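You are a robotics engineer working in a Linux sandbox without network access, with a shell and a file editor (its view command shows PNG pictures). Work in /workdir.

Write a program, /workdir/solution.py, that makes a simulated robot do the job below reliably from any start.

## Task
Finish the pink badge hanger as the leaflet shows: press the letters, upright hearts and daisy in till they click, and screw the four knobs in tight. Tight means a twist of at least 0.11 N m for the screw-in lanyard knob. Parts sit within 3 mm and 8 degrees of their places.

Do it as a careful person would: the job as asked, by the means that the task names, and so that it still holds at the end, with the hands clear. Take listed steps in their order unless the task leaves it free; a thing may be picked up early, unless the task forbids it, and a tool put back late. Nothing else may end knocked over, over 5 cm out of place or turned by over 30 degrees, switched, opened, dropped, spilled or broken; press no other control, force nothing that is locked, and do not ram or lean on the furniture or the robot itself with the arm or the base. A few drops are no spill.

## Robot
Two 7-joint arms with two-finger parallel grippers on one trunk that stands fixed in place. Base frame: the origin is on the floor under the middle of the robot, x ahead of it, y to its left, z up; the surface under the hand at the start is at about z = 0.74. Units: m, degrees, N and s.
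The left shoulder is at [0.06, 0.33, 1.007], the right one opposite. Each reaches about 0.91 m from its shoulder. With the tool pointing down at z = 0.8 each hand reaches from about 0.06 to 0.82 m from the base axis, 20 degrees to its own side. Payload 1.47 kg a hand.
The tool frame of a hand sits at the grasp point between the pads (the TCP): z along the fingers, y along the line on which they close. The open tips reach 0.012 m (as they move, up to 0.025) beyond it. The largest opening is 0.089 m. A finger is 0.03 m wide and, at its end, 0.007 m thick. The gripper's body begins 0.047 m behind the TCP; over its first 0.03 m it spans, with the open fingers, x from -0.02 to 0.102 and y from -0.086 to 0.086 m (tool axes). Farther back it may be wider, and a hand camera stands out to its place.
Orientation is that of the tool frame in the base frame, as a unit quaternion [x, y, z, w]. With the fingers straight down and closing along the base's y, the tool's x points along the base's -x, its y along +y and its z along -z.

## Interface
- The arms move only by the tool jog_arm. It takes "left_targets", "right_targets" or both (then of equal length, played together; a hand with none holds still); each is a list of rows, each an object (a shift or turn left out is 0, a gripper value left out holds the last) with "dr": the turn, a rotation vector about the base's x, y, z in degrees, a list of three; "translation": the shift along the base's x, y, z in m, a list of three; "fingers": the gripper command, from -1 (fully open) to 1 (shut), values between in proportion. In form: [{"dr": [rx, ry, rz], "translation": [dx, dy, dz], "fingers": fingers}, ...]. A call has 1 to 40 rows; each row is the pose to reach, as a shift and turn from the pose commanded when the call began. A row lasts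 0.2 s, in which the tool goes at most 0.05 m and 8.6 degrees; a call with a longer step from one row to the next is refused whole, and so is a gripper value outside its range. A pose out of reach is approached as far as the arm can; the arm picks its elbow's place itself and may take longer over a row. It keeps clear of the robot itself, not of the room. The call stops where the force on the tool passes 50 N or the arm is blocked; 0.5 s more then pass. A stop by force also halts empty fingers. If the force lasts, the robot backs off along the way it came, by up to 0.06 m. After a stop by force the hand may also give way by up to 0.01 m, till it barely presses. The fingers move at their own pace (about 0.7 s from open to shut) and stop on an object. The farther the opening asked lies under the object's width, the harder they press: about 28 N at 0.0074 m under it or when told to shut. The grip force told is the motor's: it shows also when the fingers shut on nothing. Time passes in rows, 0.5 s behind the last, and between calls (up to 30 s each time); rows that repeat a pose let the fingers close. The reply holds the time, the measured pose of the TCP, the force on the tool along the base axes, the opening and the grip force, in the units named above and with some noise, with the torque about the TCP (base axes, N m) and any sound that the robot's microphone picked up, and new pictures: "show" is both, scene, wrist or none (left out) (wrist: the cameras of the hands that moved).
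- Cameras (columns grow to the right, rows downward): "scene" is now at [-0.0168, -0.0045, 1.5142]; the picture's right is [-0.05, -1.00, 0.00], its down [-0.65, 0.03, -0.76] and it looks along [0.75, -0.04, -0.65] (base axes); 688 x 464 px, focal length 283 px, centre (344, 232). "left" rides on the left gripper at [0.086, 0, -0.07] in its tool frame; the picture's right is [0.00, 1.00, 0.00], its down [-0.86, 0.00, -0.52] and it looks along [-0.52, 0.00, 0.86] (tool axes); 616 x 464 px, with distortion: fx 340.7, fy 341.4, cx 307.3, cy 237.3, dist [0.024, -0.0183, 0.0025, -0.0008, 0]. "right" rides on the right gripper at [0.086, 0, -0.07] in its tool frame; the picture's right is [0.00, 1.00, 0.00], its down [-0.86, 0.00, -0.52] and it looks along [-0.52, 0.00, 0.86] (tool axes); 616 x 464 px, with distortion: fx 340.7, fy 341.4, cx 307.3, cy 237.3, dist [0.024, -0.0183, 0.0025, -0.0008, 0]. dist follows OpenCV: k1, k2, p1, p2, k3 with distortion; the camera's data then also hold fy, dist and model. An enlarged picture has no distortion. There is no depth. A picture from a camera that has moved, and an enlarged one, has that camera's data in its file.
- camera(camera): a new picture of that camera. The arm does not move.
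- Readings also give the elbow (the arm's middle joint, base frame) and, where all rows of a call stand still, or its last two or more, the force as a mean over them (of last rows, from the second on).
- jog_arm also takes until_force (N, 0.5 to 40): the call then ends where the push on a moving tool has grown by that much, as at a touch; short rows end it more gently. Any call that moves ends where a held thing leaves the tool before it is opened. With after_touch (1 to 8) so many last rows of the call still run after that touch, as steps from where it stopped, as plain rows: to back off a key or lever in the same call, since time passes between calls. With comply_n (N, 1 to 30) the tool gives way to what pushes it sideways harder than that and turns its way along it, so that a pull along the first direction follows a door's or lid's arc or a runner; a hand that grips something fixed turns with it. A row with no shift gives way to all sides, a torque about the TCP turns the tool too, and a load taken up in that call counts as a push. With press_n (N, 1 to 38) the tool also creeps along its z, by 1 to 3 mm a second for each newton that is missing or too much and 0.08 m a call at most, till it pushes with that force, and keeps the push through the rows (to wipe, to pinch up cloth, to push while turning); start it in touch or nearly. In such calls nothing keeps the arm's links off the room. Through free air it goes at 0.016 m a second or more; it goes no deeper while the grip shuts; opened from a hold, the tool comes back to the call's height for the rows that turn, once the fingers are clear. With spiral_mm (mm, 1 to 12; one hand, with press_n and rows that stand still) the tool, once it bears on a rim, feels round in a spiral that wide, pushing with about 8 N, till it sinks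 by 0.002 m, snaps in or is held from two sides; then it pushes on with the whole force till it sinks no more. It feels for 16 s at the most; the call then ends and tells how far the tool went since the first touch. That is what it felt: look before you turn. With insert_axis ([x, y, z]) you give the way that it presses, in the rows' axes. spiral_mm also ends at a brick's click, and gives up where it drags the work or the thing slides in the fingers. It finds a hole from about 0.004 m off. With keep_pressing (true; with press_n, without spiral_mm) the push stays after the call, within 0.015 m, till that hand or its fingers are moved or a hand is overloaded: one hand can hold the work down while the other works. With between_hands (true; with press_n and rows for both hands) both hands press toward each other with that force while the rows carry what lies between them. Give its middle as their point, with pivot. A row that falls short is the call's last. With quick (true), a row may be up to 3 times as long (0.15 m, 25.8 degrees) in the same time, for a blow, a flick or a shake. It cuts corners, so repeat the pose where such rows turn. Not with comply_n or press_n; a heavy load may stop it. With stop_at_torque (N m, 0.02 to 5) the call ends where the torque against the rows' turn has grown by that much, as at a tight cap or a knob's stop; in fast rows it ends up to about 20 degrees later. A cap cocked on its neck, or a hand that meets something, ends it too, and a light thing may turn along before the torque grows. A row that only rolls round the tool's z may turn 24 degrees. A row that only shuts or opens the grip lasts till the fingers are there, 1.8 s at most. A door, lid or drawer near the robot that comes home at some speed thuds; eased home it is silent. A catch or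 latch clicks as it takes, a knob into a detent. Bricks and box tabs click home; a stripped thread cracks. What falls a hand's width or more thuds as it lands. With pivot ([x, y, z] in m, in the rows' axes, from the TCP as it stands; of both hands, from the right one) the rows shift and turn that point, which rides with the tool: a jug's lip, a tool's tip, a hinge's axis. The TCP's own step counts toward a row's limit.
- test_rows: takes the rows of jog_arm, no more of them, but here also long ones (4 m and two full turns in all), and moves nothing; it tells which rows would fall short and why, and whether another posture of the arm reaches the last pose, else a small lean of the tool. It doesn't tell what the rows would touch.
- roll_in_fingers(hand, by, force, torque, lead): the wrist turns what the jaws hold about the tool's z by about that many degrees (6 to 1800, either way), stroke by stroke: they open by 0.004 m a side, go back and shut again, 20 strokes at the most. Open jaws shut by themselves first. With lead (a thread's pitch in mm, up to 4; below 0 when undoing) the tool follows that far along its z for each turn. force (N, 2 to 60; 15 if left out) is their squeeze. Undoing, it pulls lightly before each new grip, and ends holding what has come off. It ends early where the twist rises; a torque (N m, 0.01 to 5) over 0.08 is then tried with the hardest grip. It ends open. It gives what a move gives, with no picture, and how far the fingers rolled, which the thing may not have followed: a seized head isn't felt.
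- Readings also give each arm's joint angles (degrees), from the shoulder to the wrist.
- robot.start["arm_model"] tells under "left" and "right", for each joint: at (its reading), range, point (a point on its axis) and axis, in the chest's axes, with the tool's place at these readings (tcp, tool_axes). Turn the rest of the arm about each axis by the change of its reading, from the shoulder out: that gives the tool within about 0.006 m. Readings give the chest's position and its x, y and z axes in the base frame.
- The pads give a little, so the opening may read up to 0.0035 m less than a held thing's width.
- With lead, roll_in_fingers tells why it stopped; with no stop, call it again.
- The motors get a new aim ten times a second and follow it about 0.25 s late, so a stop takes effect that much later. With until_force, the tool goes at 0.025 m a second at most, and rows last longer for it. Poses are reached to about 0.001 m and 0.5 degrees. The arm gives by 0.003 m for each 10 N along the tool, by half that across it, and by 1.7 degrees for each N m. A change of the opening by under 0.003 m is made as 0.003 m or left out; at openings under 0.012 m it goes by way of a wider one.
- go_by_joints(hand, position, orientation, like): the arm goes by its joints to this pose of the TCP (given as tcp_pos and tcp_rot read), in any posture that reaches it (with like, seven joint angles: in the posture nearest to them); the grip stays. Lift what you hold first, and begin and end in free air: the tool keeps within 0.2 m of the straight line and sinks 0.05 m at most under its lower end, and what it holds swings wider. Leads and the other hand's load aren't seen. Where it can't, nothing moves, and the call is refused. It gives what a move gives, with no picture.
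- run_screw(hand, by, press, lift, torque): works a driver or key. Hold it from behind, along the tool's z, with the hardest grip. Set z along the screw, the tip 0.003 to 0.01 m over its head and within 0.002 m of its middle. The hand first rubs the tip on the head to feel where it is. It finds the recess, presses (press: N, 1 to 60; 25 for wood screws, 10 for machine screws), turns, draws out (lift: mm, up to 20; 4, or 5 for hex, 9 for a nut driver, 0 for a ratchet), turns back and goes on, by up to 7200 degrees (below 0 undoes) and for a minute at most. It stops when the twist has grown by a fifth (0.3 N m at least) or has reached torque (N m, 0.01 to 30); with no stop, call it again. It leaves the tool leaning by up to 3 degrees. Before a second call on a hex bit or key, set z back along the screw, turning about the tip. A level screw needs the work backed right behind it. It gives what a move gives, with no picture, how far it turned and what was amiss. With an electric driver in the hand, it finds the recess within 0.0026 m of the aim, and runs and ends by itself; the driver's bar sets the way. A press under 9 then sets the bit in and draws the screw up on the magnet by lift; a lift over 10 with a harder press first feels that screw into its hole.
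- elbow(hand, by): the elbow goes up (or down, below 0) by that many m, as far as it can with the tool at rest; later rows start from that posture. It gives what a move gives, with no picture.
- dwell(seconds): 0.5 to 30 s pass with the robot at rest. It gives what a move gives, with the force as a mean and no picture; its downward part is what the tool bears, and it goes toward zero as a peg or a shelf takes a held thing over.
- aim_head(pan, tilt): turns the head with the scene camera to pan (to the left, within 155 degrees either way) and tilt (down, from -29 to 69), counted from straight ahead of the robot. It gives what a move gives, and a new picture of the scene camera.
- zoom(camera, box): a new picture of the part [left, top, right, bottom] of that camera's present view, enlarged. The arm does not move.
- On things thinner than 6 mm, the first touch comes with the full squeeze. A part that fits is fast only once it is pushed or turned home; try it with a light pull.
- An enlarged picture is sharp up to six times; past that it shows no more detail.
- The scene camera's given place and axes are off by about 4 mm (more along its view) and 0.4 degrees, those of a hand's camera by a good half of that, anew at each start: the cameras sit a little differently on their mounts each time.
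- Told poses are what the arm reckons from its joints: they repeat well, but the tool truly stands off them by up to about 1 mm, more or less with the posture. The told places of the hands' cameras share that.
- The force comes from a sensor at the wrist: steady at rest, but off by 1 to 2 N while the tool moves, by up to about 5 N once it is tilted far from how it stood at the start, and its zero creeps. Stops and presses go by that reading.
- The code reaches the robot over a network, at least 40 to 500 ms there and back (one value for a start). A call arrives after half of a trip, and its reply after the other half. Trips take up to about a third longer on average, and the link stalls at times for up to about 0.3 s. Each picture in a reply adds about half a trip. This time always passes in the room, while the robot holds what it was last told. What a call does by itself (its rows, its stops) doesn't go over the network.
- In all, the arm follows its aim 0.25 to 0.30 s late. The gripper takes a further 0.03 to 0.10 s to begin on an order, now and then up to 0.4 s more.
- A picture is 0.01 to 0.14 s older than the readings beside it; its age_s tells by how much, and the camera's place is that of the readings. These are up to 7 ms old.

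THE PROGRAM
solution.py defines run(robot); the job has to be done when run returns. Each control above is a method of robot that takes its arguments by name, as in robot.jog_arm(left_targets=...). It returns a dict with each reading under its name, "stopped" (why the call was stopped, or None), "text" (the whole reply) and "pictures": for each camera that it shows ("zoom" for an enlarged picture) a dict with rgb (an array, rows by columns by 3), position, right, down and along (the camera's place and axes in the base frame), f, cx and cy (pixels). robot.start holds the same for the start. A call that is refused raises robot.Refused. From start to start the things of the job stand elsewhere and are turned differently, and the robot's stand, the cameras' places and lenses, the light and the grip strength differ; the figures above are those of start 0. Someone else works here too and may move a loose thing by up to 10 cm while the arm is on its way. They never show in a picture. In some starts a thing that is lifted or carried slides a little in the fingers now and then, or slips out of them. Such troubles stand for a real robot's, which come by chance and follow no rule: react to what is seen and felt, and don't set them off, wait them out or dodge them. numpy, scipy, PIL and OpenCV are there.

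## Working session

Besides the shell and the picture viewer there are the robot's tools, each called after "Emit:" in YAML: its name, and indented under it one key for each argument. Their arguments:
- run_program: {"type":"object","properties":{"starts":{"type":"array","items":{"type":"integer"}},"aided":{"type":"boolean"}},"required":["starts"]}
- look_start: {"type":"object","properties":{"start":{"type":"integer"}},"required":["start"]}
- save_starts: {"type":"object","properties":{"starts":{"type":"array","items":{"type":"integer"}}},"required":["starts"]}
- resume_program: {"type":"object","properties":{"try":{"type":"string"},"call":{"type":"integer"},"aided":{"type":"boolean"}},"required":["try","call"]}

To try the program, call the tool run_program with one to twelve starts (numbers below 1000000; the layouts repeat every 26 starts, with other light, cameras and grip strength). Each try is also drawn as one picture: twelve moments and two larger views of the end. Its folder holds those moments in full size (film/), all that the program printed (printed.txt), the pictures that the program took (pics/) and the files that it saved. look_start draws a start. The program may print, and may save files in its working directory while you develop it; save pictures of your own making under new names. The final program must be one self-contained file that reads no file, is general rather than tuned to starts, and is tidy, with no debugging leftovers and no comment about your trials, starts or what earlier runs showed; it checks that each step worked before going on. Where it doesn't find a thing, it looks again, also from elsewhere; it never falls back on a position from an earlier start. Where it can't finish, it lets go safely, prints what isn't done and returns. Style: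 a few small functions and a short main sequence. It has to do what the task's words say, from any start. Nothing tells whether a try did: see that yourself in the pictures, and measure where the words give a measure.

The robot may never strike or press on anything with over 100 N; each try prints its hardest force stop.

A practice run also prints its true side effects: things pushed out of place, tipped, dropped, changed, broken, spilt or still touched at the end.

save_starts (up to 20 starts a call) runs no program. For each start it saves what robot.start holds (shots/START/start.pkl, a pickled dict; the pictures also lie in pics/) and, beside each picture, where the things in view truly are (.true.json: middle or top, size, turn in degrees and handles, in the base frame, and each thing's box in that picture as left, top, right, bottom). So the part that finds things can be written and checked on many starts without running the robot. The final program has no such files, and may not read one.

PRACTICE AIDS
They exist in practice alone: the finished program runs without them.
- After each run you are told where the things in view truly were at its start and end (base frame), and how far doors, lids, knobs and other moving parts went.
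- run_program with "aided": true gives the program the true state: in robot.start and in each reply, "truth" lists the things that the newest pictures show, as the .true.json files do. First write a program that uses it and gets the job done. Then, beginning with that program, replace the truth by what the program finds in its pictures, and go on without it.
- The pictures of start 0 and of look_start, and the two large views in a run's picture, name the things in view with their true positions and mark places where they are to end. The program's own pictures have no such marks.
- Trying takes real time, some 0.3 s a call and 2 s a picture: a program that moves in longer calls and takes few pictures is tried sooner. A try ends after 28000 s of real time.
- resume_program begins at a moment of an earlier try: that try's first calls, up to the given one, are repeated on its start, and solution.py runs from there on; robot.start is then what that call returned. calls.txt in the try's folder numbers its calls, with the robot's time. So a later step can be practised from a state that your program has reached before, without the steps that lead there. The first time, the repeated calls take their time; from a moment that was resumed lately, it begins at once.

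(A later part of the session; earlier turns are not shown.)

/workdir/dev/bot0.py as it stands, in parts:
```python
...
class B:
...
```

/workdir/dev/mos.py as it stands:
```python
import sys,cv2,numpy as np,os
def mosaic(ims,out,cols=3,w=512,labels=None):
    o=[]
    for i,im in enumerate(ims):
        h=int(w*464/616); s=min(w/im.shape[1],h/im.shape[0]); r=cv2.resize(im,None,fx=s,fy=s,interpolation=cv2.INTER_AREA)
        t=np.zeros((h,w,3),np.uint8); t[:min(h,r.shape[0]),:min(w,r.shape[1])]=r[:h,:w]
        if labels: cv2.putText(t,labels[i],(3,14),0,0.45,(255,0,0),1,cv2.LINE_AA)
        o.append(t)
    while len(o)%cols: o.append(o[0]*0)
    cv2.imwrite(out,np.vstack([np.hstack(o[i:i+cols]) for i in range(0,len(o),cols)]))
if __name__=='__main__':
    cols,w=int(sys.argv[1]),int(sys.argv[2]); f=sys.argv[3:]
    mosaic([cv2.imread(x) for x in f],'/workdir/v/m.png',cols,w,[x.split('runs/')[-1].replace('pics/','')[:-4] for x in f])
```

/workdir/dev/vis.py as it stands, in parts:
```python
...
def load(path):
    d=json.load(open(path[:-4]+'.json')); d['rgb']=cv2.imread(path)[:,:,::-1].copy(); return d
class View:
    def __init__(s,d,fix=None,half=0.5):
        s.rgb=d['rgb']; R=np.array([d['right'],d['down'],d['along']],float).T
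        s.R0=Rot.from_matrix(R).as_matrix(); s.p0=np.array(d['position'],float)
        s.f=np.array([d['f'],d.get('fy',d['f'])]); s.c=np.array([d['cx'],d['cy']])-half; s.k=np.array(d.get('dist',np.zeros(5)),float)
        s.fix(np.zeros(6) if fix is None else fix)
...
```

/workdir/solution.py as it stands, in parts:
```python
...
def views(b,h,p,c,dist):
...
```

View /workdir/v/a.png

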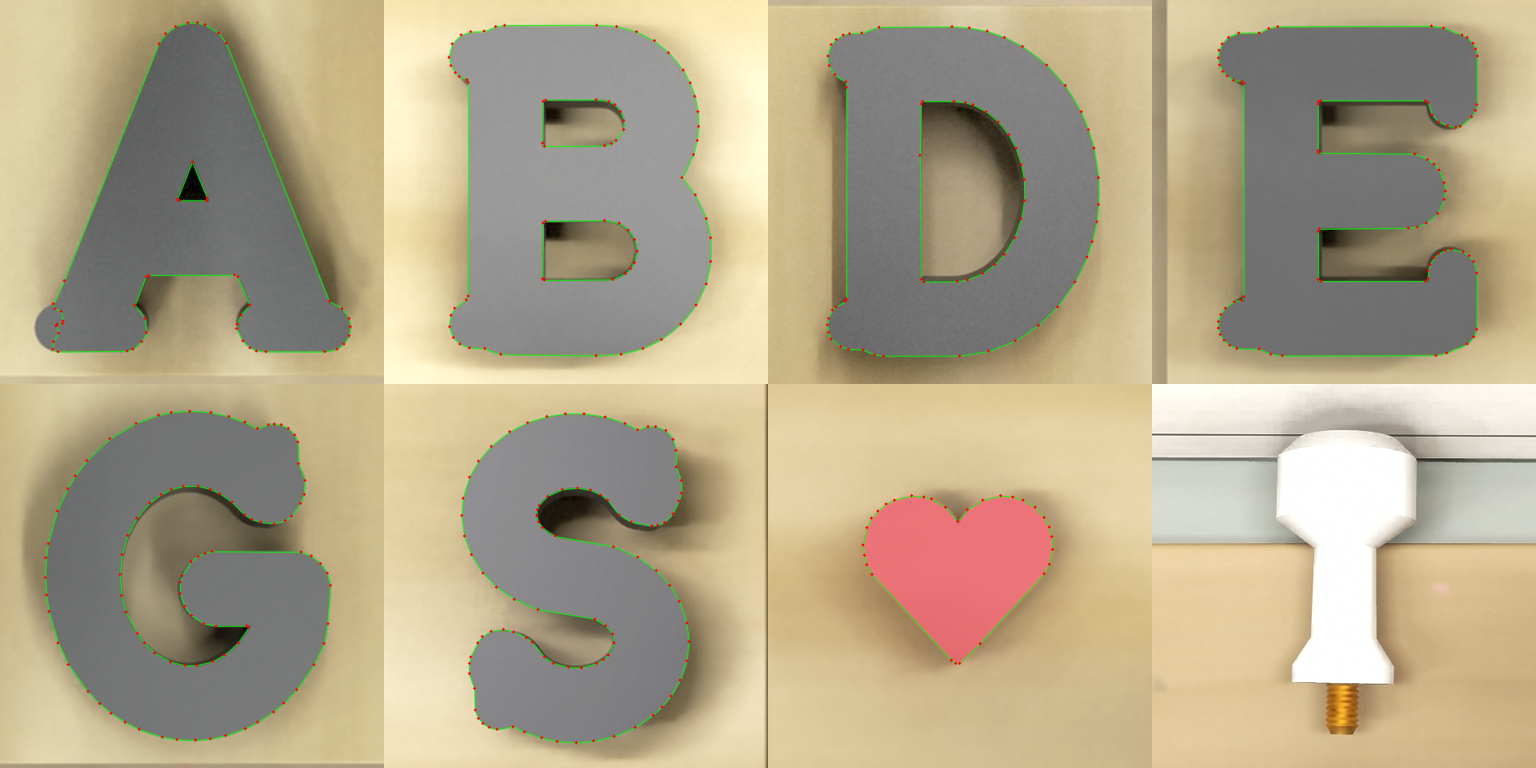

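View /workdir/v/b.png

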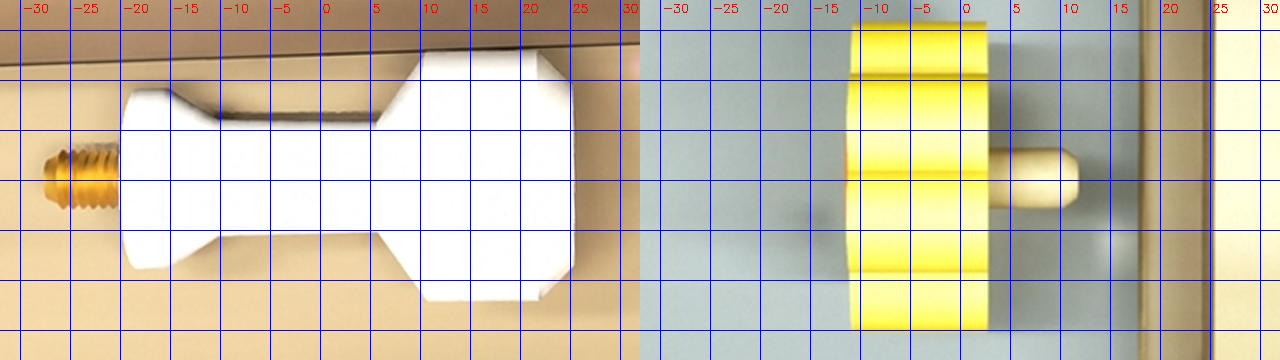

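```bash
cd /workdir; mkdir -p src
python3 - <<'E'
import pickle,numpy as np,textwrap
o=pickle.load(open('/workdir/dev/outl0.pickle','rb'))
def area(p): return 0.5*np.sum(p[:,0]*np.roll(p[:,1],-1)-p[:,1]*np.roll(p[:,0],-1))
def mirror(p):
    # keep the y<0 half, mirror it
    p=p if area(p)>0 else p[::-1]
    i=p[:,0].argmin(); 
    k=np.where(p[:,1]<-0.35)[0]; st=[j for j in k if (j-1)%len(p) not in k][0]
    h=np.roll(p,-st,0)[:len(k)]
    return h
A=o['a'][0].copy(); A[:,1]+=0.1; A[:,0]-=0.2
h=mirror(A); o['a'][0]=np.vstack([h,[[34.25,0]],h[::-1]*[1,-1]]); o['a'][1]=np.array([[12.6,0],[6.6,2.4],[6.6,-2.4]])
Hh=o['heart'][0].copy(); Hh[:,1]-=0.32; Hh[:,0]+=0.45
h=mirror(Hh); o['heart'][0]=np.vstack([[[-13.25,0]],h,[[8.95,0]],h[::-1]*[1,-1]])
sh={'b':(-0.26,0),'d':(-0.12,0.1),'e':(-0.17,-0.1),'g':(-0.05,0),'s':(0.33,-0.1)}
s='OUTLINES = {\n'
for k in ('b','a','d','g','e','s','heart'):
    rings=[]
    for i,p in enumerate(o[k]):
        p=p+sh.get(k,(0,0))
        if (area(p)>0)!=(i==0): p=p[::-1]
        keep=np.linalg.norm(p-np.roll(p,1,0),axis=1)>0.45; p=p[keep]
        rings.append(' '.join('%d,%d'%tuple(np.round(x*10)) for x in p))
    t=textwrap.fill(' | '.join(rings),108,initial_indent=' '*8,subsequent_indent=' '*8)
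    s+='    "%s": """\n%s""",\n'%(k.upper() if len(k)==1 else k,t)
s+='}\n'
open('/workdir/src/2_outlines.py','w').write('\n# Face outlines in tenths of a mm (x: upward on the plaque, y: left; origin between the pegs). "|" starts a hole.\n'+s)
print(s[:1500],len(s))
E
cat > build.sh <<'E'
#!/bin/bash
cd /workdir; cat src/[0-9]*.py > dev/sol.py
[ "$1" = "-s" ] && cp dev/sol.py solution.py
exit 0
E
chmod +x build.sh
cat > src/1_head.py <<'E'
"""Finishes the badge hanger: presses in the letters, hearts and daisy, then screws in the four knobs.

Each part is found with the cameras by fitting its shape to the picture's edges. A grip is planned that lets it go
straight into its holes; where there is none, it is set down in a better pose and taken anew.
Poses are 4 x 4 matrices, lengths are in metres and angles in radians unless said otherwise.
"""
from functools import lru_cache

import cv2
import numpy as np
from numpy.linalg import inv, norm
from scipy import ndimage, sparse
from scipy.optimize import least_squares
from scipy.spatial.transform import Rotation

cv2.setNumThreads(1)
MM = 0.001
DEG = np.pi / 180
UP = np.array([0.0, 0.0, 1.0])

# The kit, in mm. The board's frame lies in the middle of the plaque's face: x to the letters' tops, y left, z up.
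LETTERS = ("B", "A", "D", "G", "E", "S")
THICKNESS, PEG_LENGTH, KNOB_LENGTH = 13.6 * MM, 8.7 * MM, 44 * MM
PEG_PROFILE = [(0, -8.7), (1.9, -8.7), (3, -7.2), (3, 0)]
STUD_PROFILE = [(0, -8.5), (2, -8.5), (2.8, -7.5), (2.8, 0)]
KNOB_PROFILE = [(0, 0), (9, 0), (9, 3.3), (5.9, 8.5), (5.5, 24.5), (12.5, 29.3), (12.5, 40.5), (9, 44), (0, 44)]
PEG_OFFSET = {"B": (12, 0), "A": (0, 11.2), "D": (12, 0), "G": (20, 0), "E": (12, 0), "S": (20, 0)}
PLACES = [("B", 28.5, 140.4), ("A", 20.5, 76.45), ("D", 28.5, 39.45), ("G", 28.5, -25.5), ("E", 28.5, -64.5),
          ("S", 28.5, -127.5), ("heart", 28.5, 172), ("heart", 28.5, -172), ("daisy", -35.5, 0),
          ("knob", -35.5, 140), ("knob", -35.5, 65), ("knob", -35.5, -65), ("knob", -35.5, -140)]
E
cat > src/3_shapes.py <<'E'


# ---------------------------------------------------------------- poses and shapes

def unit(v):
    return v / np.maximum(norm(v, axis=-1, keepdims=True), 1e-12)


def pose(R=np.eye(3), p=np.zeros(3)):
    T = np.zeros(np.broadcast_shapes(np.shape(R)[:-2], np.shape(p)[:-1]) + (4, 4))
    T[..., :3, :3], T[..., :3, 3], T[..., 3, 3] = R, p, 1
    return T


def apply(T, points):
    return points @ np.swapaxes(T[..., :3, :3], -1, -2) + T[..., None, :3, 3]


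def shifted(T, by):
    return pose(T[..., :3, :3], T[..., :3, 3] + by)


def turn(axis, angle):
    """Rotations about axis 0, 1 or 2, for an angle or an array of them."""
    i, j = (axis + 1) % 3, (axis + 2) % 3
    R = np.zeros(np.shape(angle) + (3, 3))
    R[..., axis, axis] = 1
    R[..., i, i] = R[..., j, j] = np.cos(angle)
    R[..., j, i] = np.sin(angle)
    R[..., i, j] = -R[..., j, i]
    return R


def facing(direction):
    """A rotation whose z runs along the direction."""
    x, y, z = np.moveaxis(unit(direction), -1, 0)
    return turn(2, np.arctan2(y, x)) @ turn(1, np.arccos(z))


def rotvec(R):
    return Rotation.from_matrix(R[..., :3, :3]).as_rotvec()


def grid(*axes):
    """All combinations of the axes' values, one to a row."""
    return np.stack(np.meshgrid(*axes, indexing="ij"), -1).reshape(-1, len(axes))


def face_rings(kind):
    if kind == "daisy":
        arc = np.linspace(-73, 73, 8)[:-1] * DEG
        petal = np.c_[10.5 + 5.2 * np.cos(arc), 5.2 * np.sin(arc)] * MM
        return [np.vstack([petal @ turn(2, k * 45 * DEG)[:2, :2].T for k in range(8)])]
    return [np.array([p.split(",") for p in ring.split()], float) * 0.1 * MM for ring in OUTLINES[kind].split("|")]


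def prism_edges(ring, step=1.2 * MM):
    """Rows of (point, tangent, both faces' normals, length) along the edges of an extruded ring."""
    ring = np.c_[ring, np.zeros(len(ring))]
    side = np.roll(ring, -1, 0) - ring
    tangent = unit(side)
    normal = np.cross(tangent, UP)
    arc = np.r_[0, np.cumsum(norm(side, axis=1))]
    at = np.arange(step / 2, arc[-1], step)
    i = np.searchsorted(arc, at) - 1
    rim, up = ring[i] + tangent[i] * (at - arc[i])[:, None], np.tile(UP, (len(i), 1))
    rows = [np.c_[rim + z * UP, tangent[i], sign * up, normal[i], np.full(len(i), step)]
            for z, sign in ((0, -1), (THICKNESS, 1))]
    for z in (np.arange(8) + 0.5) * THICKNESS / 8:
        rows.append(np.c_[ring + z * UP, 0 * ring + UP, np.roll(normal, 1, 0), normal, np.full(len(ring), THICKNESS / 8)])
    return np.vstack(rows)


def lathe_edges(profile, centre, count):
    """The same for a profile of (radius, height) that is turned about z."""
    corners = np.array([(r, 0, z) for r, z in profile]) * MM
    side = np.diff(corners, axis=0)
    normal = np.cross([0, 1, 0], unit(side))
    rows = [np.r_[corners[i], 0, 1, 0, normal[i - 1], normal[i], 2 * np.pi * corners[i, 0] / count]
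            for i in range(1, len(side))]
    half = turn(2, np.pi / count)
    for start, along, n in zip(corners, side, normal):
        pieces = int(np.ceil(norm(along) / (1.5 * MM))) if along[2] else 0
        rows += [np.r_[start + along * (k + 0.5) / pieces, unit(along), n @ half, half @ n, norm(along) / pieces]
                 for k in range(pieces)]
    rows = np.array(rows)
    spun = np.einsum("kij,nvj->knvi", turn(2, np.arange(count) * 2 * np.pi / count), rows[:, :12].reshape(-1, 4, 3))
    spun[:, :, 0] += centre
    return np.c_[spun.reshape(-1, 12), np.tile(rows[:, 12], count)]


def peg_centres(kind):
    offset = np.r_[PEG_OFFSET.get(kind, (0, 0)), 0] * MM
    return np.unique([offset, -offset], axis=0)


class Shape:
    """A part's edges and solid. The origin is where its pegs leave the body; z points away from them."""
    CELL = 0.5 * MM
    MARCH = np.r_[np.arange(1, 8, 1.0), np.arange(8, 50, 3.0)] * MM

    def __init__(self, kind):
        self.kind, self.pegs = kind, peg_centres(kind)
        self.family = "letter" if kind in LETTERS else kind
        self.symmetry = {"daisy": 8, "knob": 360}.get(kind, 1)
        self.rings = [] if kind == "knob" else face_rings(kind)
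        body = np.vstack([prism_edges(ring) for ring in self.rings] or [lathe_edges(KNOB_PROFILE, 0, 36)])
        profile = STUD_PROFILE if kind == "knob" else PEG_PROFILE
        edges = np.vstack([body] + [lathe_edges(profile, peg, 16) for peg in self.pegs])
        self.points, self.tangent, self.left, self.right = np.split(edges[:, :12], 4, axis=1)
        self.length, self.is_body = edges[:, 12], np.arange(len(edges)) < len(body)
        self.sharp = np.sum(self.left * self.right, 1) < np.cos(35 * DEG)
        self.centre = (body[:, :3].min(0) + body[:, :3].max(0)) / 2
        self.corner = self.points.min(0) - 2 * MM
        self.solid = self.voxels(profile)
        self.surface = self.points[np.unique(np.round(self.points / (2.5 * MM)), axis=0, return_index=True)[1]]

    def voxels(self, peg_profile):
        x, y, z = (np.arange(a, b + 2 * MM, self.CELL) for a, b in zip(self.corner, self.points.max(0)))

        def turned(profile, centre):
            radius, height = np.array(profile).T * MM
            return np.hypot(x[:, None, None] - centre[0], y[:, None] - centre[1]) < np.interp(z, height, radius, 0, 0)

        if self.rings:
            face = np.zeros((len(x), len(y)), np.uint8)
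            cv2.fillPoly(face, [np.int32((r - self.corner[:2])[:, ::-1] / self.CELL * 16) for r in self.rings], 1, 8, 4)
            solid = (face[:, :, None] > 0) & (z >= 0) & (z <= THICKNESS)
        else:
            solid = turned(KNOB_PROFILE, (0, 0))
        for peg in self.pegs:
            solid |= turned(peg_profile, peg)
        return ndimage.binary_erosion(solid)

    def holds(self, points):
        index = ((points - self.corner) / self.CELL + 0.5).astype(np.intp)
        return self.solid.ravel()[np.ravel_multi_index(np.moveaxis(index, -1, 0), self.solid.shape, mode="clip")]

    def seen_edges(self, eye):
        """The edge points that show from the eye, and for each whether it borders on the background."""
        ray = unit(eye - self.points)
        a, b = np.einsum("ij,ij->i", self.left, ray), np.einsum("ij,ij->i", self.right, ray)
        rim = a * b < 0
        i = np.flatnonzero(rim | (self.sharp & (np.minimum(a, b) > 0.12)))
        i = i[~self.holds(self.points[i, None] + ray[i, None] * self.MARCH[:, None]).any(1)]
        return i, rim[i] & ~self.holds(self.points[i, None] - ray[i, None] * self.MARCH[::2, None]).any(1)


shape_of = lru_cache(None)(Shape)
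E
cat > src/4_vision.py <<'E'


# ---------------------------------------------------------------- pictures

# Weights of log red, green and blue that are higher on a part than on what lies round it.
TINT = {"letter": (-1.6, -0.6, 1.2), "heart": (1.0, -1.3, 0.3), "daisy": (0.6, 0.8, -1.1), "knob": (-0.3, 0.0, 1.6)}


class View:
    """A picture with its camera. The mount is the correction of the camera's told pose."""

    def __init__(self, picture, mount=np.eye(4), fingers=None):
        self.rgb, self.fingers, self.cache = picture["rgb"], fingers, {}
        axes = Rotation.from_matrix(np.c_[picture["right"], picture["down"], picture["along"]]).as_matrix()
        self.told = pose(axes, np.asarray(picture["position"]))
        self.pose = self.told @ mount
        self.f = np.array([picture["f"], picture.get("fy", picture["f"])])
        self.c = np.array([picture["cx"], picture["cy"]]) - 0.5
        self.dist = np.array(picture.get("dist", np.zeros(5)), float)

    @property
    def eye(self):
        return self.pose[:3, 3]

    def project(self, points):
        local = (points - self.eye) @ self.pose[:3, :3]
        n = local[..., :2] / np.maximum(local[..., 2:], 1e-3)
        if self.dist.any():
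            k1, k2, p1, p2 = self.dist[:4]
            r = np.minimum(np.sum(n * n, -1, keepdims=True), 2.0)
            n = n * (1 + k1 * r + k2 * r * r + 2 * (n @ [p2, p1])[..., None]) + r * [p2, p1]
        return n * self.f + self.c

    def on_level(self, pixels, z):
        """Where the pixels' rays meet the level z."""
        n = cv2.undistortPoints(((pixels - self.c) / self.f).reshape(-1, 1, 2), np.eye(3), self.dist)[:, 0]
        ray = np.c_[n, np.ones(len(n))] @ self.pose[:3, :3].T
        return self.eye + ray * ((z - self.eye[2]) / np.minimum(ray[:, 2], -1e-3))[:, None]

    def scale(self, point):
        """Pixels to the metre at that point."""
        return self.f[0] / max((point - self.eye) @ self.pose[:3, 2], 0.02)

    def shows(self, points, border=2):
        uv = self.project(points)
        inside = np.all((uv > border) & (uv < np.array(self.rgb.shape[1::-1]) - 1 - border), -1)
        return inside if self.fingers is None else inside & ~hidden_by_fingers(points, self.eye, *self.fingers)

    def sample(self, pixels, blur):
        """Colours at the pixels (an array of rows, columns, 2), blurred by about that many pixels."""
        level = int(np.clip(np.round(np.log2(max(blur, 0.1))), 0, 3))
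        if level not in self.cache:
            image = cv2.GaussianBlur(self.rgb, (0, 0), 0.8) if level == 0 else self.rgb
            for _ in range(level):
                image = cv2.pyrDown(image)
            self.cache[level] = (cv2.GaussianBlur(image, (0, 0), 0.7) if level else image).astype(np.float32)
        return cv2.remap(self.cache[level], np.float32(pixels / 2 ** level), None, cv2.INTER_LINEAR,
                         borderMode=cv2.BORDER_REPLICATE)


# ---------------------------------------------------------------- fitting shapes to pictures

PITCH, SPAN, TURNS = 1.5 * MM, 23, 48


@lru_cache(None)
def templates(kind, distance):
    """The shape's outline from all sides: the cameras' rotations in its frame, and its normals as sparse rows."""
    shape = shape_of(kind)
    sights = np.array([turn(2, azimuth) @ turn(1, polar) for polar in np.linspace(0, np.pi, 16)
                       for azimuth in np.linspace(0, 2 * np.pi / shape.symmetry,
                                                  1 + int(29 * np.sin(polar) / shape.symmetry), endpoint=False)])
    rows = np.zeros((len(sights), 2 * SPAN + 1, 2 * SPAN + 1, 2), np.float32)
    for row, R in zip(rows, sights):
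        i, outer = shape.seen_edges(shape.centre - distance * R[:, 2])
        i = i[outer & shape.is_body[i]]
        local, tangent = (shape.points[i] - shape.centre) @ R, shape.tangent[i] @ R
        normal = tangent[:, 1::-1] * [1, -1]
        normal *= np.sign(np.sum(normal * ((shape.left[i] + shape.right[i]) @ R)[:, :2], 1, keepdims=True))
        cell = np.round(local[:, :2] * distance / (distance + local[:, 2:]) / PITCH).astype(int).clip(-SPAN, SPAN)
        np.add.at(row, tuple(cell.T + SPAN), normal * shape.length[i, None] / MM)
    lengths = norm(rows, axis=-1).sum((1, 2))
    return sights, sparse.csr_matrix(rows.reshape(len(rows), -1)), lengths


def rough_poses(kinds, view, point, reach, keep):
    """The best few (kind, pose) from matching outlines all round the point."""
    shifts, distance = int(reach / PITCH), norm(point - view.eye)
    steps = np.arange(-SPAN - shifts - 1, SPAN + shifts + 2) * PITCH
    plane = np.c_[grid(steps, steps), np.zeros(len(steps) ** 2)].reshape(len(steps), len(steps), 3)
    frames = facing(point - view.eye) @ turn(2, np.arange(TURNS) * 2 * np.pi / TURNS)
    sets = [templates(kind, 0.2 if distance < 0.45 else 1.0) for kind in kinds]
    sights, lengths = np.vstack([s[0] for s in sets]), np.concatenate([s[2] for s in sets])
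    matrix = sparse.vstack([s[1] for s in sets]).tocsr()
    owner = np.repeat(kinds, [len(s[0]) for s in sets])
    score, where = np.zeros((2, TURNS, len(sights)))
    for k, frame in enumerate(frames):
        colour = view.sample(view.project(point + plane @ frame.T), 0.8 * MM * view.scale(point))
        slope = -np.stack(np.gradient(np.log(colour + 10) @ np.float32(TINT[shape_of(kinds[0]).family])), -1)[1:-1, 1:-1]
        slope /= norm(slope, axis=-1, keepdims=True) + np.float32(0.07)
        windows = np.lib.stride_tricks.sliding_window_view(slope, (2 * shifts + 1,) * 2, (0, 1))
        match = matrix @ windows.reshape(matrix.shape[1], -1)
        score[k], where[k] = match.max(1) - 0.3 * lengths, match.argmax(1)
    found = []
    for k, j in zip(*np.unravel_index(np.argsort(-score, axis=None)[:60 * keep], score.shape)):
        shape, R = shape_of(str(owner[j])), frames[k] @ sights[j].T
        if all(kind != shape.kind or turn_between(shape, T, R) > 22 * DEG for kind, T in found):
            offset = (np.array(divmod(where[k, j], 2 * shifts + 1)) - shifts) * PITCH
            found.append((shape.kind, pose(R, point + frames[k][:, :2] @ offset - R @ shape.centre)))
            if len(found) == keep:
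                break
    return found


def turn_between(shape, A, B):
    """The angle between two orientations of the shape, its symmetry left aside."""
    M = A[:3, :3].T @ B[:3, :3]
    step = 2 * np.pi / shape.symmetry
    twist = (np.arctan2(M[1, 0] - M[0, 1], M[0, 0] + M[1, 1]) + step / 2) % step - step / 2
    return np.hypot(np.arccos(np.clip(M[2, 2], -1, 1)), twist)


class Edges:
    """The edges of a shape that show in a view."""

    def __init__(self, shape, T, view):
        i, outer = shape.seen_edges(T[:3, :3].T @ (view.eye - T[:3, 3]))
        inside = view.shows(apply(T, shape.points[i]))
        self.shape, self.view, self.i = shape, view, i[inside]
        self.outer, self.body = outer[inside], shape.is_body[self.i]

    def measure(self, T, reach):
        """Looks across each edge for a step in colour. Sets how far off it is (m) and how clear (0 to 1)."""
        shape, view, i, R = self.shape, self.view, self.i, T[:3, :3]
        self.points = apply(T, shape.points[i])
        across = np.cross(unit(self.points - view.eye), shape.tangent[i] @ R.T)
        self.length = shape.length[i] * norm(across, axis=1) / MM
        outward = np.sign(np.sum(across * ((shape.left[i] + shape.right[i]) @ R.T), 1, keepdims=True))
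        self.across = unit(across) * outward
        scale = view.scale(T[:3, 3])
        step = max(reach / 6, 0.5 / scale)
        uv, out = view.project(self.points), view.project(self.points + self.across * step)
        normal, at = out - uv, np.arange(-8, 9)
        line = uv[:, None] + normal[:, None] * at[:, None]
        aside = 2 * normal[:, None, ::-1] * [1, -1]
        one, other = np.split(view.sample(np.vstack([line + aside, line - aside]), step * scale), 2)
        colour = (one + other) / 2
        level = colour.mean(1, keepdims=True) + 15
        slope = (colour[:, 2:] - colour[:, :-2]) / level
        size = norm(slope, axis=-1)
        wrong_way = (slope @ np.float32(TINT[shape.family]) > 0) & (self.outer & self.body)[:, None]
        clear = np.maximum(size - 0.5 * norm((one - other)[:, 1:-1] / level, axis=-1), 0)
        clear = clear / (clear + 0.1) * np.where(wrong_way, 0.6, 1)
        peak = (size[:, 1:-1] >= size[:, 2:]) & (size[:, 1:-1] >= size[:, :-2])
        merit = peak * clear[:, 1:-1] * np.exp(-0.5 * (at[2:-2] / 4.5) ** 2)
        n, k = np.arange(len(i)), merit.argmax(1) + 1
        a, b, c = size[n, k - 1], size[n, k], size[n, k + 1]
        self.offset = (k - 7 + np.clip(0.5 * (a - c) / np.minimum(a - 2 * b + c, -1e-6), -1, 1)) * step
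        self.clear = clear[n, k] * peak[n, k - 1]
        self.noise = 1.3 * step
        return self


def refine(shape, T, views, reaches, stiffness=(0.02, 0.5)):
    """Moves the pose till the shape's edges lie on those in the views. Gives it and its information matrix."""
    damping = np.diag(np.repeat(1 / np.array(stiffness) ** 2, 3))
    information, moved = damping, np.zeros(6)
    for reach in reaches:
        centre = apply(T, shape.centre[None])[0]
        edges = [e.measure(T, reach * MM) for e in (Edges(shape, T, view) for view in views) if len(e.i) > 8]
        if not edges:
            break
        J = np.vstack([np.c_[e.across, np.cross(e.points - centre, e.across)] for e in edges])
        offset = np.concatenate([e.offset for e in edges])
        noise = np.concatenate([np.full(len(e.i), e.noise) for e in edges])
        trust = np.concatenate([e.clear ** 2 * e.length * np.where(e.outer, 1, 0.6) for e in edges]) / (3 * noise) ** 2
        step = np.zeros(6)
        for width in (4, 2, 1.2, 1):
            weight = trust / (1 + ((offset - J @ step) / (width * noise)) ** 2) ** 2
            information = (J.T * weight) @ J + damping
            step = np.linalg.solve(information, J.T @ (weight * offset) - damping @ moved)
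        moved += step
        R = Rotation.from_rotvec(step[3:]).as_matrix() @ T[:3, :3]
        T = pose(R, centre + step[:3] - R @ shape.centre)
    return T, information


def evidence(shape, T, views, reach=0.6):
    """How well the views bear the pose out: a merit to compare poses by, and the least share of outline matched."""
    merit, shares = 0.0, []
    for view in views:
        e = Edges(shape, T, view)
        if len(e.i) <= 8:
            return -np.inf, 0.0
        e.measure(T, reach * MM)
        hit = np.minimum(e.clear / 0.6, 1) * np.exp(-0.5 * (e.offset / (1.5 * e.noise)) ** 2)
        outline = e.outer & e.body
        merit += np.sum(e.length * (hit - np.where(outline, 0.45, 0.25)) * np.where(e.body, 1, 2))
        shares.append(np.sum((e.length * hit)[outline]) / max(np.sum(e.length[outline]), 25))
    return merit, min(shares)


def recognise(kinds, views, point, reach=12 * MM, keep=14):
    """The (merit, share matched, kind, pose) that explain the views round the point, the best first."""
    found = [guess for view in views for guess in rough_poses(kinds, view, point, reach, keep // len(views))]
    found = [(kind, refine(shape_of(kind), T, views, (4, 3, 2, 1.3))[0]) for kind, T in found]
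    found.sort(key=lambda f: -evidence(shape_of(f[0]), f[1], views, 1.3)[0])
    found = found[:4] + [(kind, twin) for kind, T in found[:1] for twin in look_alikes(shape_of(kind), T, views[0])]
    found = [(kind, refine(shape_of(kind), T, views, (3, 2, 1.3, 0.8, 0.6))[0]) for kind, T in found]
    return sorted(((*evidence(shape_of(kind), T, views), kind, T) for kind, T in found), key=lambda f: -f[0])


def look_alikes(shape, T, view):
    """Poses with nearly the same outline: tilted the other way, turned over or turned half round."""
    if shape.kind == "knob":
        turns = [np.eye(3)]
    else:
        turns = [np.eye(3), turn(0, np.pi), turn(1, np.pi), turn(2, np.pi)]
    centre = apply(T, shape.centre[None])[0]
    sight = unit(centre - view.eye)
    mirrored = (np.eye(3) - 2 * np.outer(sight, sight)) @ T[:3, :3] @ np.diag([1, -1, 1] if shape.kind == "knob" else [1, 1, -1])
    return [pose(R @ M, centre - R @ M @ shape.centre) for R in (T[:3, :3], mirrored) for M in turns][1:]
E
./build.sh
cat > dev/ds.py <<'E'
import pickle,glob,time,sys
from sol import *
np.set_printoptions(precision=3,suppress=True,linewidth=170)
CAL=pickle.load(open('/workdir/dev/cal007.pickle','rb'))
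S007=(0,5,8,10,11,13,20,22,25,14,3,1)
def mount_of(x): return pose(Rotation.from_rotvec(x[3:6]).as_matrix(),x[:3])
def kind_of(name):
    k=name.split()[-1]; return k.upper() if len(k)==1 else k
def dataset(starts=S007):
    for s in starts:
        parts=pickle.load(open(f'/workdir/runs/007_start{s}/parts.pickle','rb'))
        for i,t in enumerate(parts):
            D=[pickle.load(open(f,'rb')) for f in sorted(glob.glob(f'/workdir/runs/007_start{s}/*part{i:02d}*.pkl'))]
            yield s,i,t,[View(d,mount_of(CAL[s,d['cam']])) for d in D]
def bbox_centre(shape,T): return apply(T,((shape.points.min(0)+shape.points.max(0))/2)[None])[0]
def tilt(T): return np.degrees(np.arccos(np.clip(T[2,2],-1,1)))
def draw(view,items,crop=None):
    im=np.ascontiguousarray((255*(view.rgb/255.)**0.7).astype(np.uint8)[:,:,::-1])
    for kind,T in items:
        e=Edges(shape_of(kind),T,view)
        for p,o in zip(view.project(apply(T,e.shape.points[e.i])),e.outer): cv2.circle(im,tuple(np.int32(p*8)),12 if view.scale(T[:3,3])>2500 else 4,(0,255,0) if o else (255,255,0),-1,cv2.LINE_AA,3)
    return im
E
cat > dev/ev1.py <<'E'
from ds import *
from mos import mosaic
nv=int(sys.argv[1]); starts=[int(a) for a in sys.argv[2:]] or S007
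rng=np.random.default_rng(0); bad=[];lab=[];out={};t0=time.time();n=0;errs=[]
for s,i,t,V in dataset(starts):
    k=kind_of(t['name']); kinds=LETTERS if k in LETTERS else (k,)
    p=np.array(t['centre'])+rng.normal(0,0.003,3)+[0,0,0.003]
    r=recognise(kinds,V[:nv],p); m,sh,kk,T=r[0]; n+=1
    e=(bbox_centre(shape_of(kk),T)-t['centre'])*1000; dt=tilt(T)-t['tilt']
    alt=[x[0] for x in r if x[2]!=kk or turn_between(shape_of(kk),x[3],T)>0.2]
    out[s,i]=(kk,T); gap=m-(alt[0] if alt else 0); errs.append(np.r_[e,dt,sh])
    if kk!=k or norm(e)>3.5 or abs(dt)>3 or sh<0.6 or gap<8:
        print(s,i,k,kk,'err',e.round(1),'tilt',t['tilt'],round(tilt(T),1),'merit %.0f share %.2f gap %.0f'%(m,sh,gap))
        for v in V: bad.append(draw(v,[(kk,T)])); lab.append(f'{s} {i} {k}')
errs=np.array(errs); print(n,(time.time()-t0)/n,'s each; median',np.median(errs,0),'mad',np.median(abs(errs-np.median(errs,0)),0))
if bad: mosaic(bad[:24],'/workdir/v/m.png',6,256,lab)
pickle.dump(out,open(f'/workdir/dev/fit{nv}.pickle','wb'))
E
cd dev; export OMP_NUM_THREADS=1; time python3 ev1.py 2 0 25 22
```

```text
OUTLINES = {
    "B": """
        243,69 228,83 208,88 195,85 184,79 178,72 173,61 169,58 -165,59 -171,61 -184,79 -195,86 -213,88
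        -230,82 -240,71 -246,57 -247,33 -257,7 -258,-141 -256,-181 -247,-215 -233,-243 -209,-274 -180,-297
        -146,-313 -111,-321 -74,-320 -45,-314 -7,-296 20,-276 56,-293 78,-299 100,-302 123,-301 146,-296
        168,-288 187,-278 215,-255 234,-232 248,-205 256,-174 258,-142 258,1 256,15 249,33 247,55 | -51,-59
        -48,-63 -47,-155 -52,-178 -62,-192 -77,-202 -95,-205 -113,-201 -122,-195 -130,-188 -139,-168
        -141,-61 | 139,-59 141,-142 139,-161 134,-171 123,-180 109,-185 95,-184 78,-173 73,-165 70,-155
        69,-61 74,-58""",
    "A": """
        -52,-66 -55,-70 -99,-89 -114,-76 -129,-69 -136,-69 -155,-78 -166,-90 -170,-100 -171,-115 -172,-206
        -168,-225 -159,-236 -147,-244 -133,-247 -119,-244 -104,-234 -93,-213 311,-52 326,-40 339,-19 342,-8
        342,0 342,8 339,19 326,40 311,52 -93,213 -104,234 -119,244 -133,247 -147,244 -159,236 -168,225
        -172,206 -171,115 -170,100 -166,90 -155,78 -136,69 -129,69 -114,76 -99,89 -55,70 -52,66 | 66,-24
        66,24 126,0""",
    "D": """
        226,-217 241,-188 250,-162 255,-134 257,-106 256,7 247,34 247,53 244,64 238,75 229,82 211,88 197,86
        182,77 171,59 163,58 -169,58 -180,75 -186,80 -199,87 -209,88 -221,86 -230,82 -243,68 -247,55 -248,33
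        -255,15 -257,0 -257,-118 -250,-164 -234,-206 -210,-241 -180,-271 -142,-299 -103,-318 -78,-326
        -48,-333 -20,-336 2 4430
0 4 E E err [0.4 1.  0.5] tilt 34 33.3 merit 241 share 0.55 gap 90
0 5 S S err [ 0.5 -0.3  0.3] tilt 0 0.3 merit 251 share 0.80 gap 1
0 8 daisy daisy err [-0.3  0.6  0.5] tilt 0 1.7 merit 54 share 0.40 gap 25
25 0 B B err [-2.9  0.3 -1.8] tilt 25 25.1 merit 131 share 0.50 gap 163
25 2 D D err [ 2.3 -2.3 -2.5] tilt 0 0.9 merit 156 share 0.62 gap 33
25 3 G G err [-1.4  1.4  0.7] tilt 0 0.2 merit 85 share 0.23 gap 136
25 5 S S err [ 2.6 -2.2 -2.8] tilt 180 179.8 merit 274 share 0.70 gap 2
25 7 heart heart err [ 2.3 -1.4 -0.9] tilt 32 30.4 merit 31 share 0.39 gap 11
25 8 daisy daisy err [-1.9  1.5  0.4] tilt 0 1.9 merit 43 share 0.41 gap 25
25 9 knob knob err [ 1.3 -0.4 -1.5] tilt 65 64.6 merit 79 share 0.32 gap 148
25 11 knob knob err [ 1.4 -2.4  0.1] tilt 83 85.5 merit 2 share 0.27 gap 68
25 12 knob knob err [ 1.1  0.2 -0.5] tilt 83 83.2 merit 62 share 0.34 gap 62
22 2 D D err [-2.3 -0.7  0. ] tilt 24 24.1 merit 156 share 0.39 gap 74
22 5 S S err [-1.2 -1.8 -0.4] tilt 0 0.4 merit 128 share 0.49 gap 7
22 7 heart heart err [-1.7 -2.   0.1] tilt 40 40.4 merit 57 share 0.45 gap 37
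22 8 daisy daisy err [-0.   1.8  0.1] tilt 90 90.9 merit 110 share 0.46 gap 54
22 11 knob knob err [-1.  -0.7  1.6] tilt 83 81.9 merit 53 share 0.46 gap 53
39 1.1551880164024158 s each; median [0.164 0.169 0.08  0.085 0.643] mad [0.956 0.856 0.367 0.34  0.112]
real	0m45.738s
user	0m45.234s
sys	0m0.236s
```

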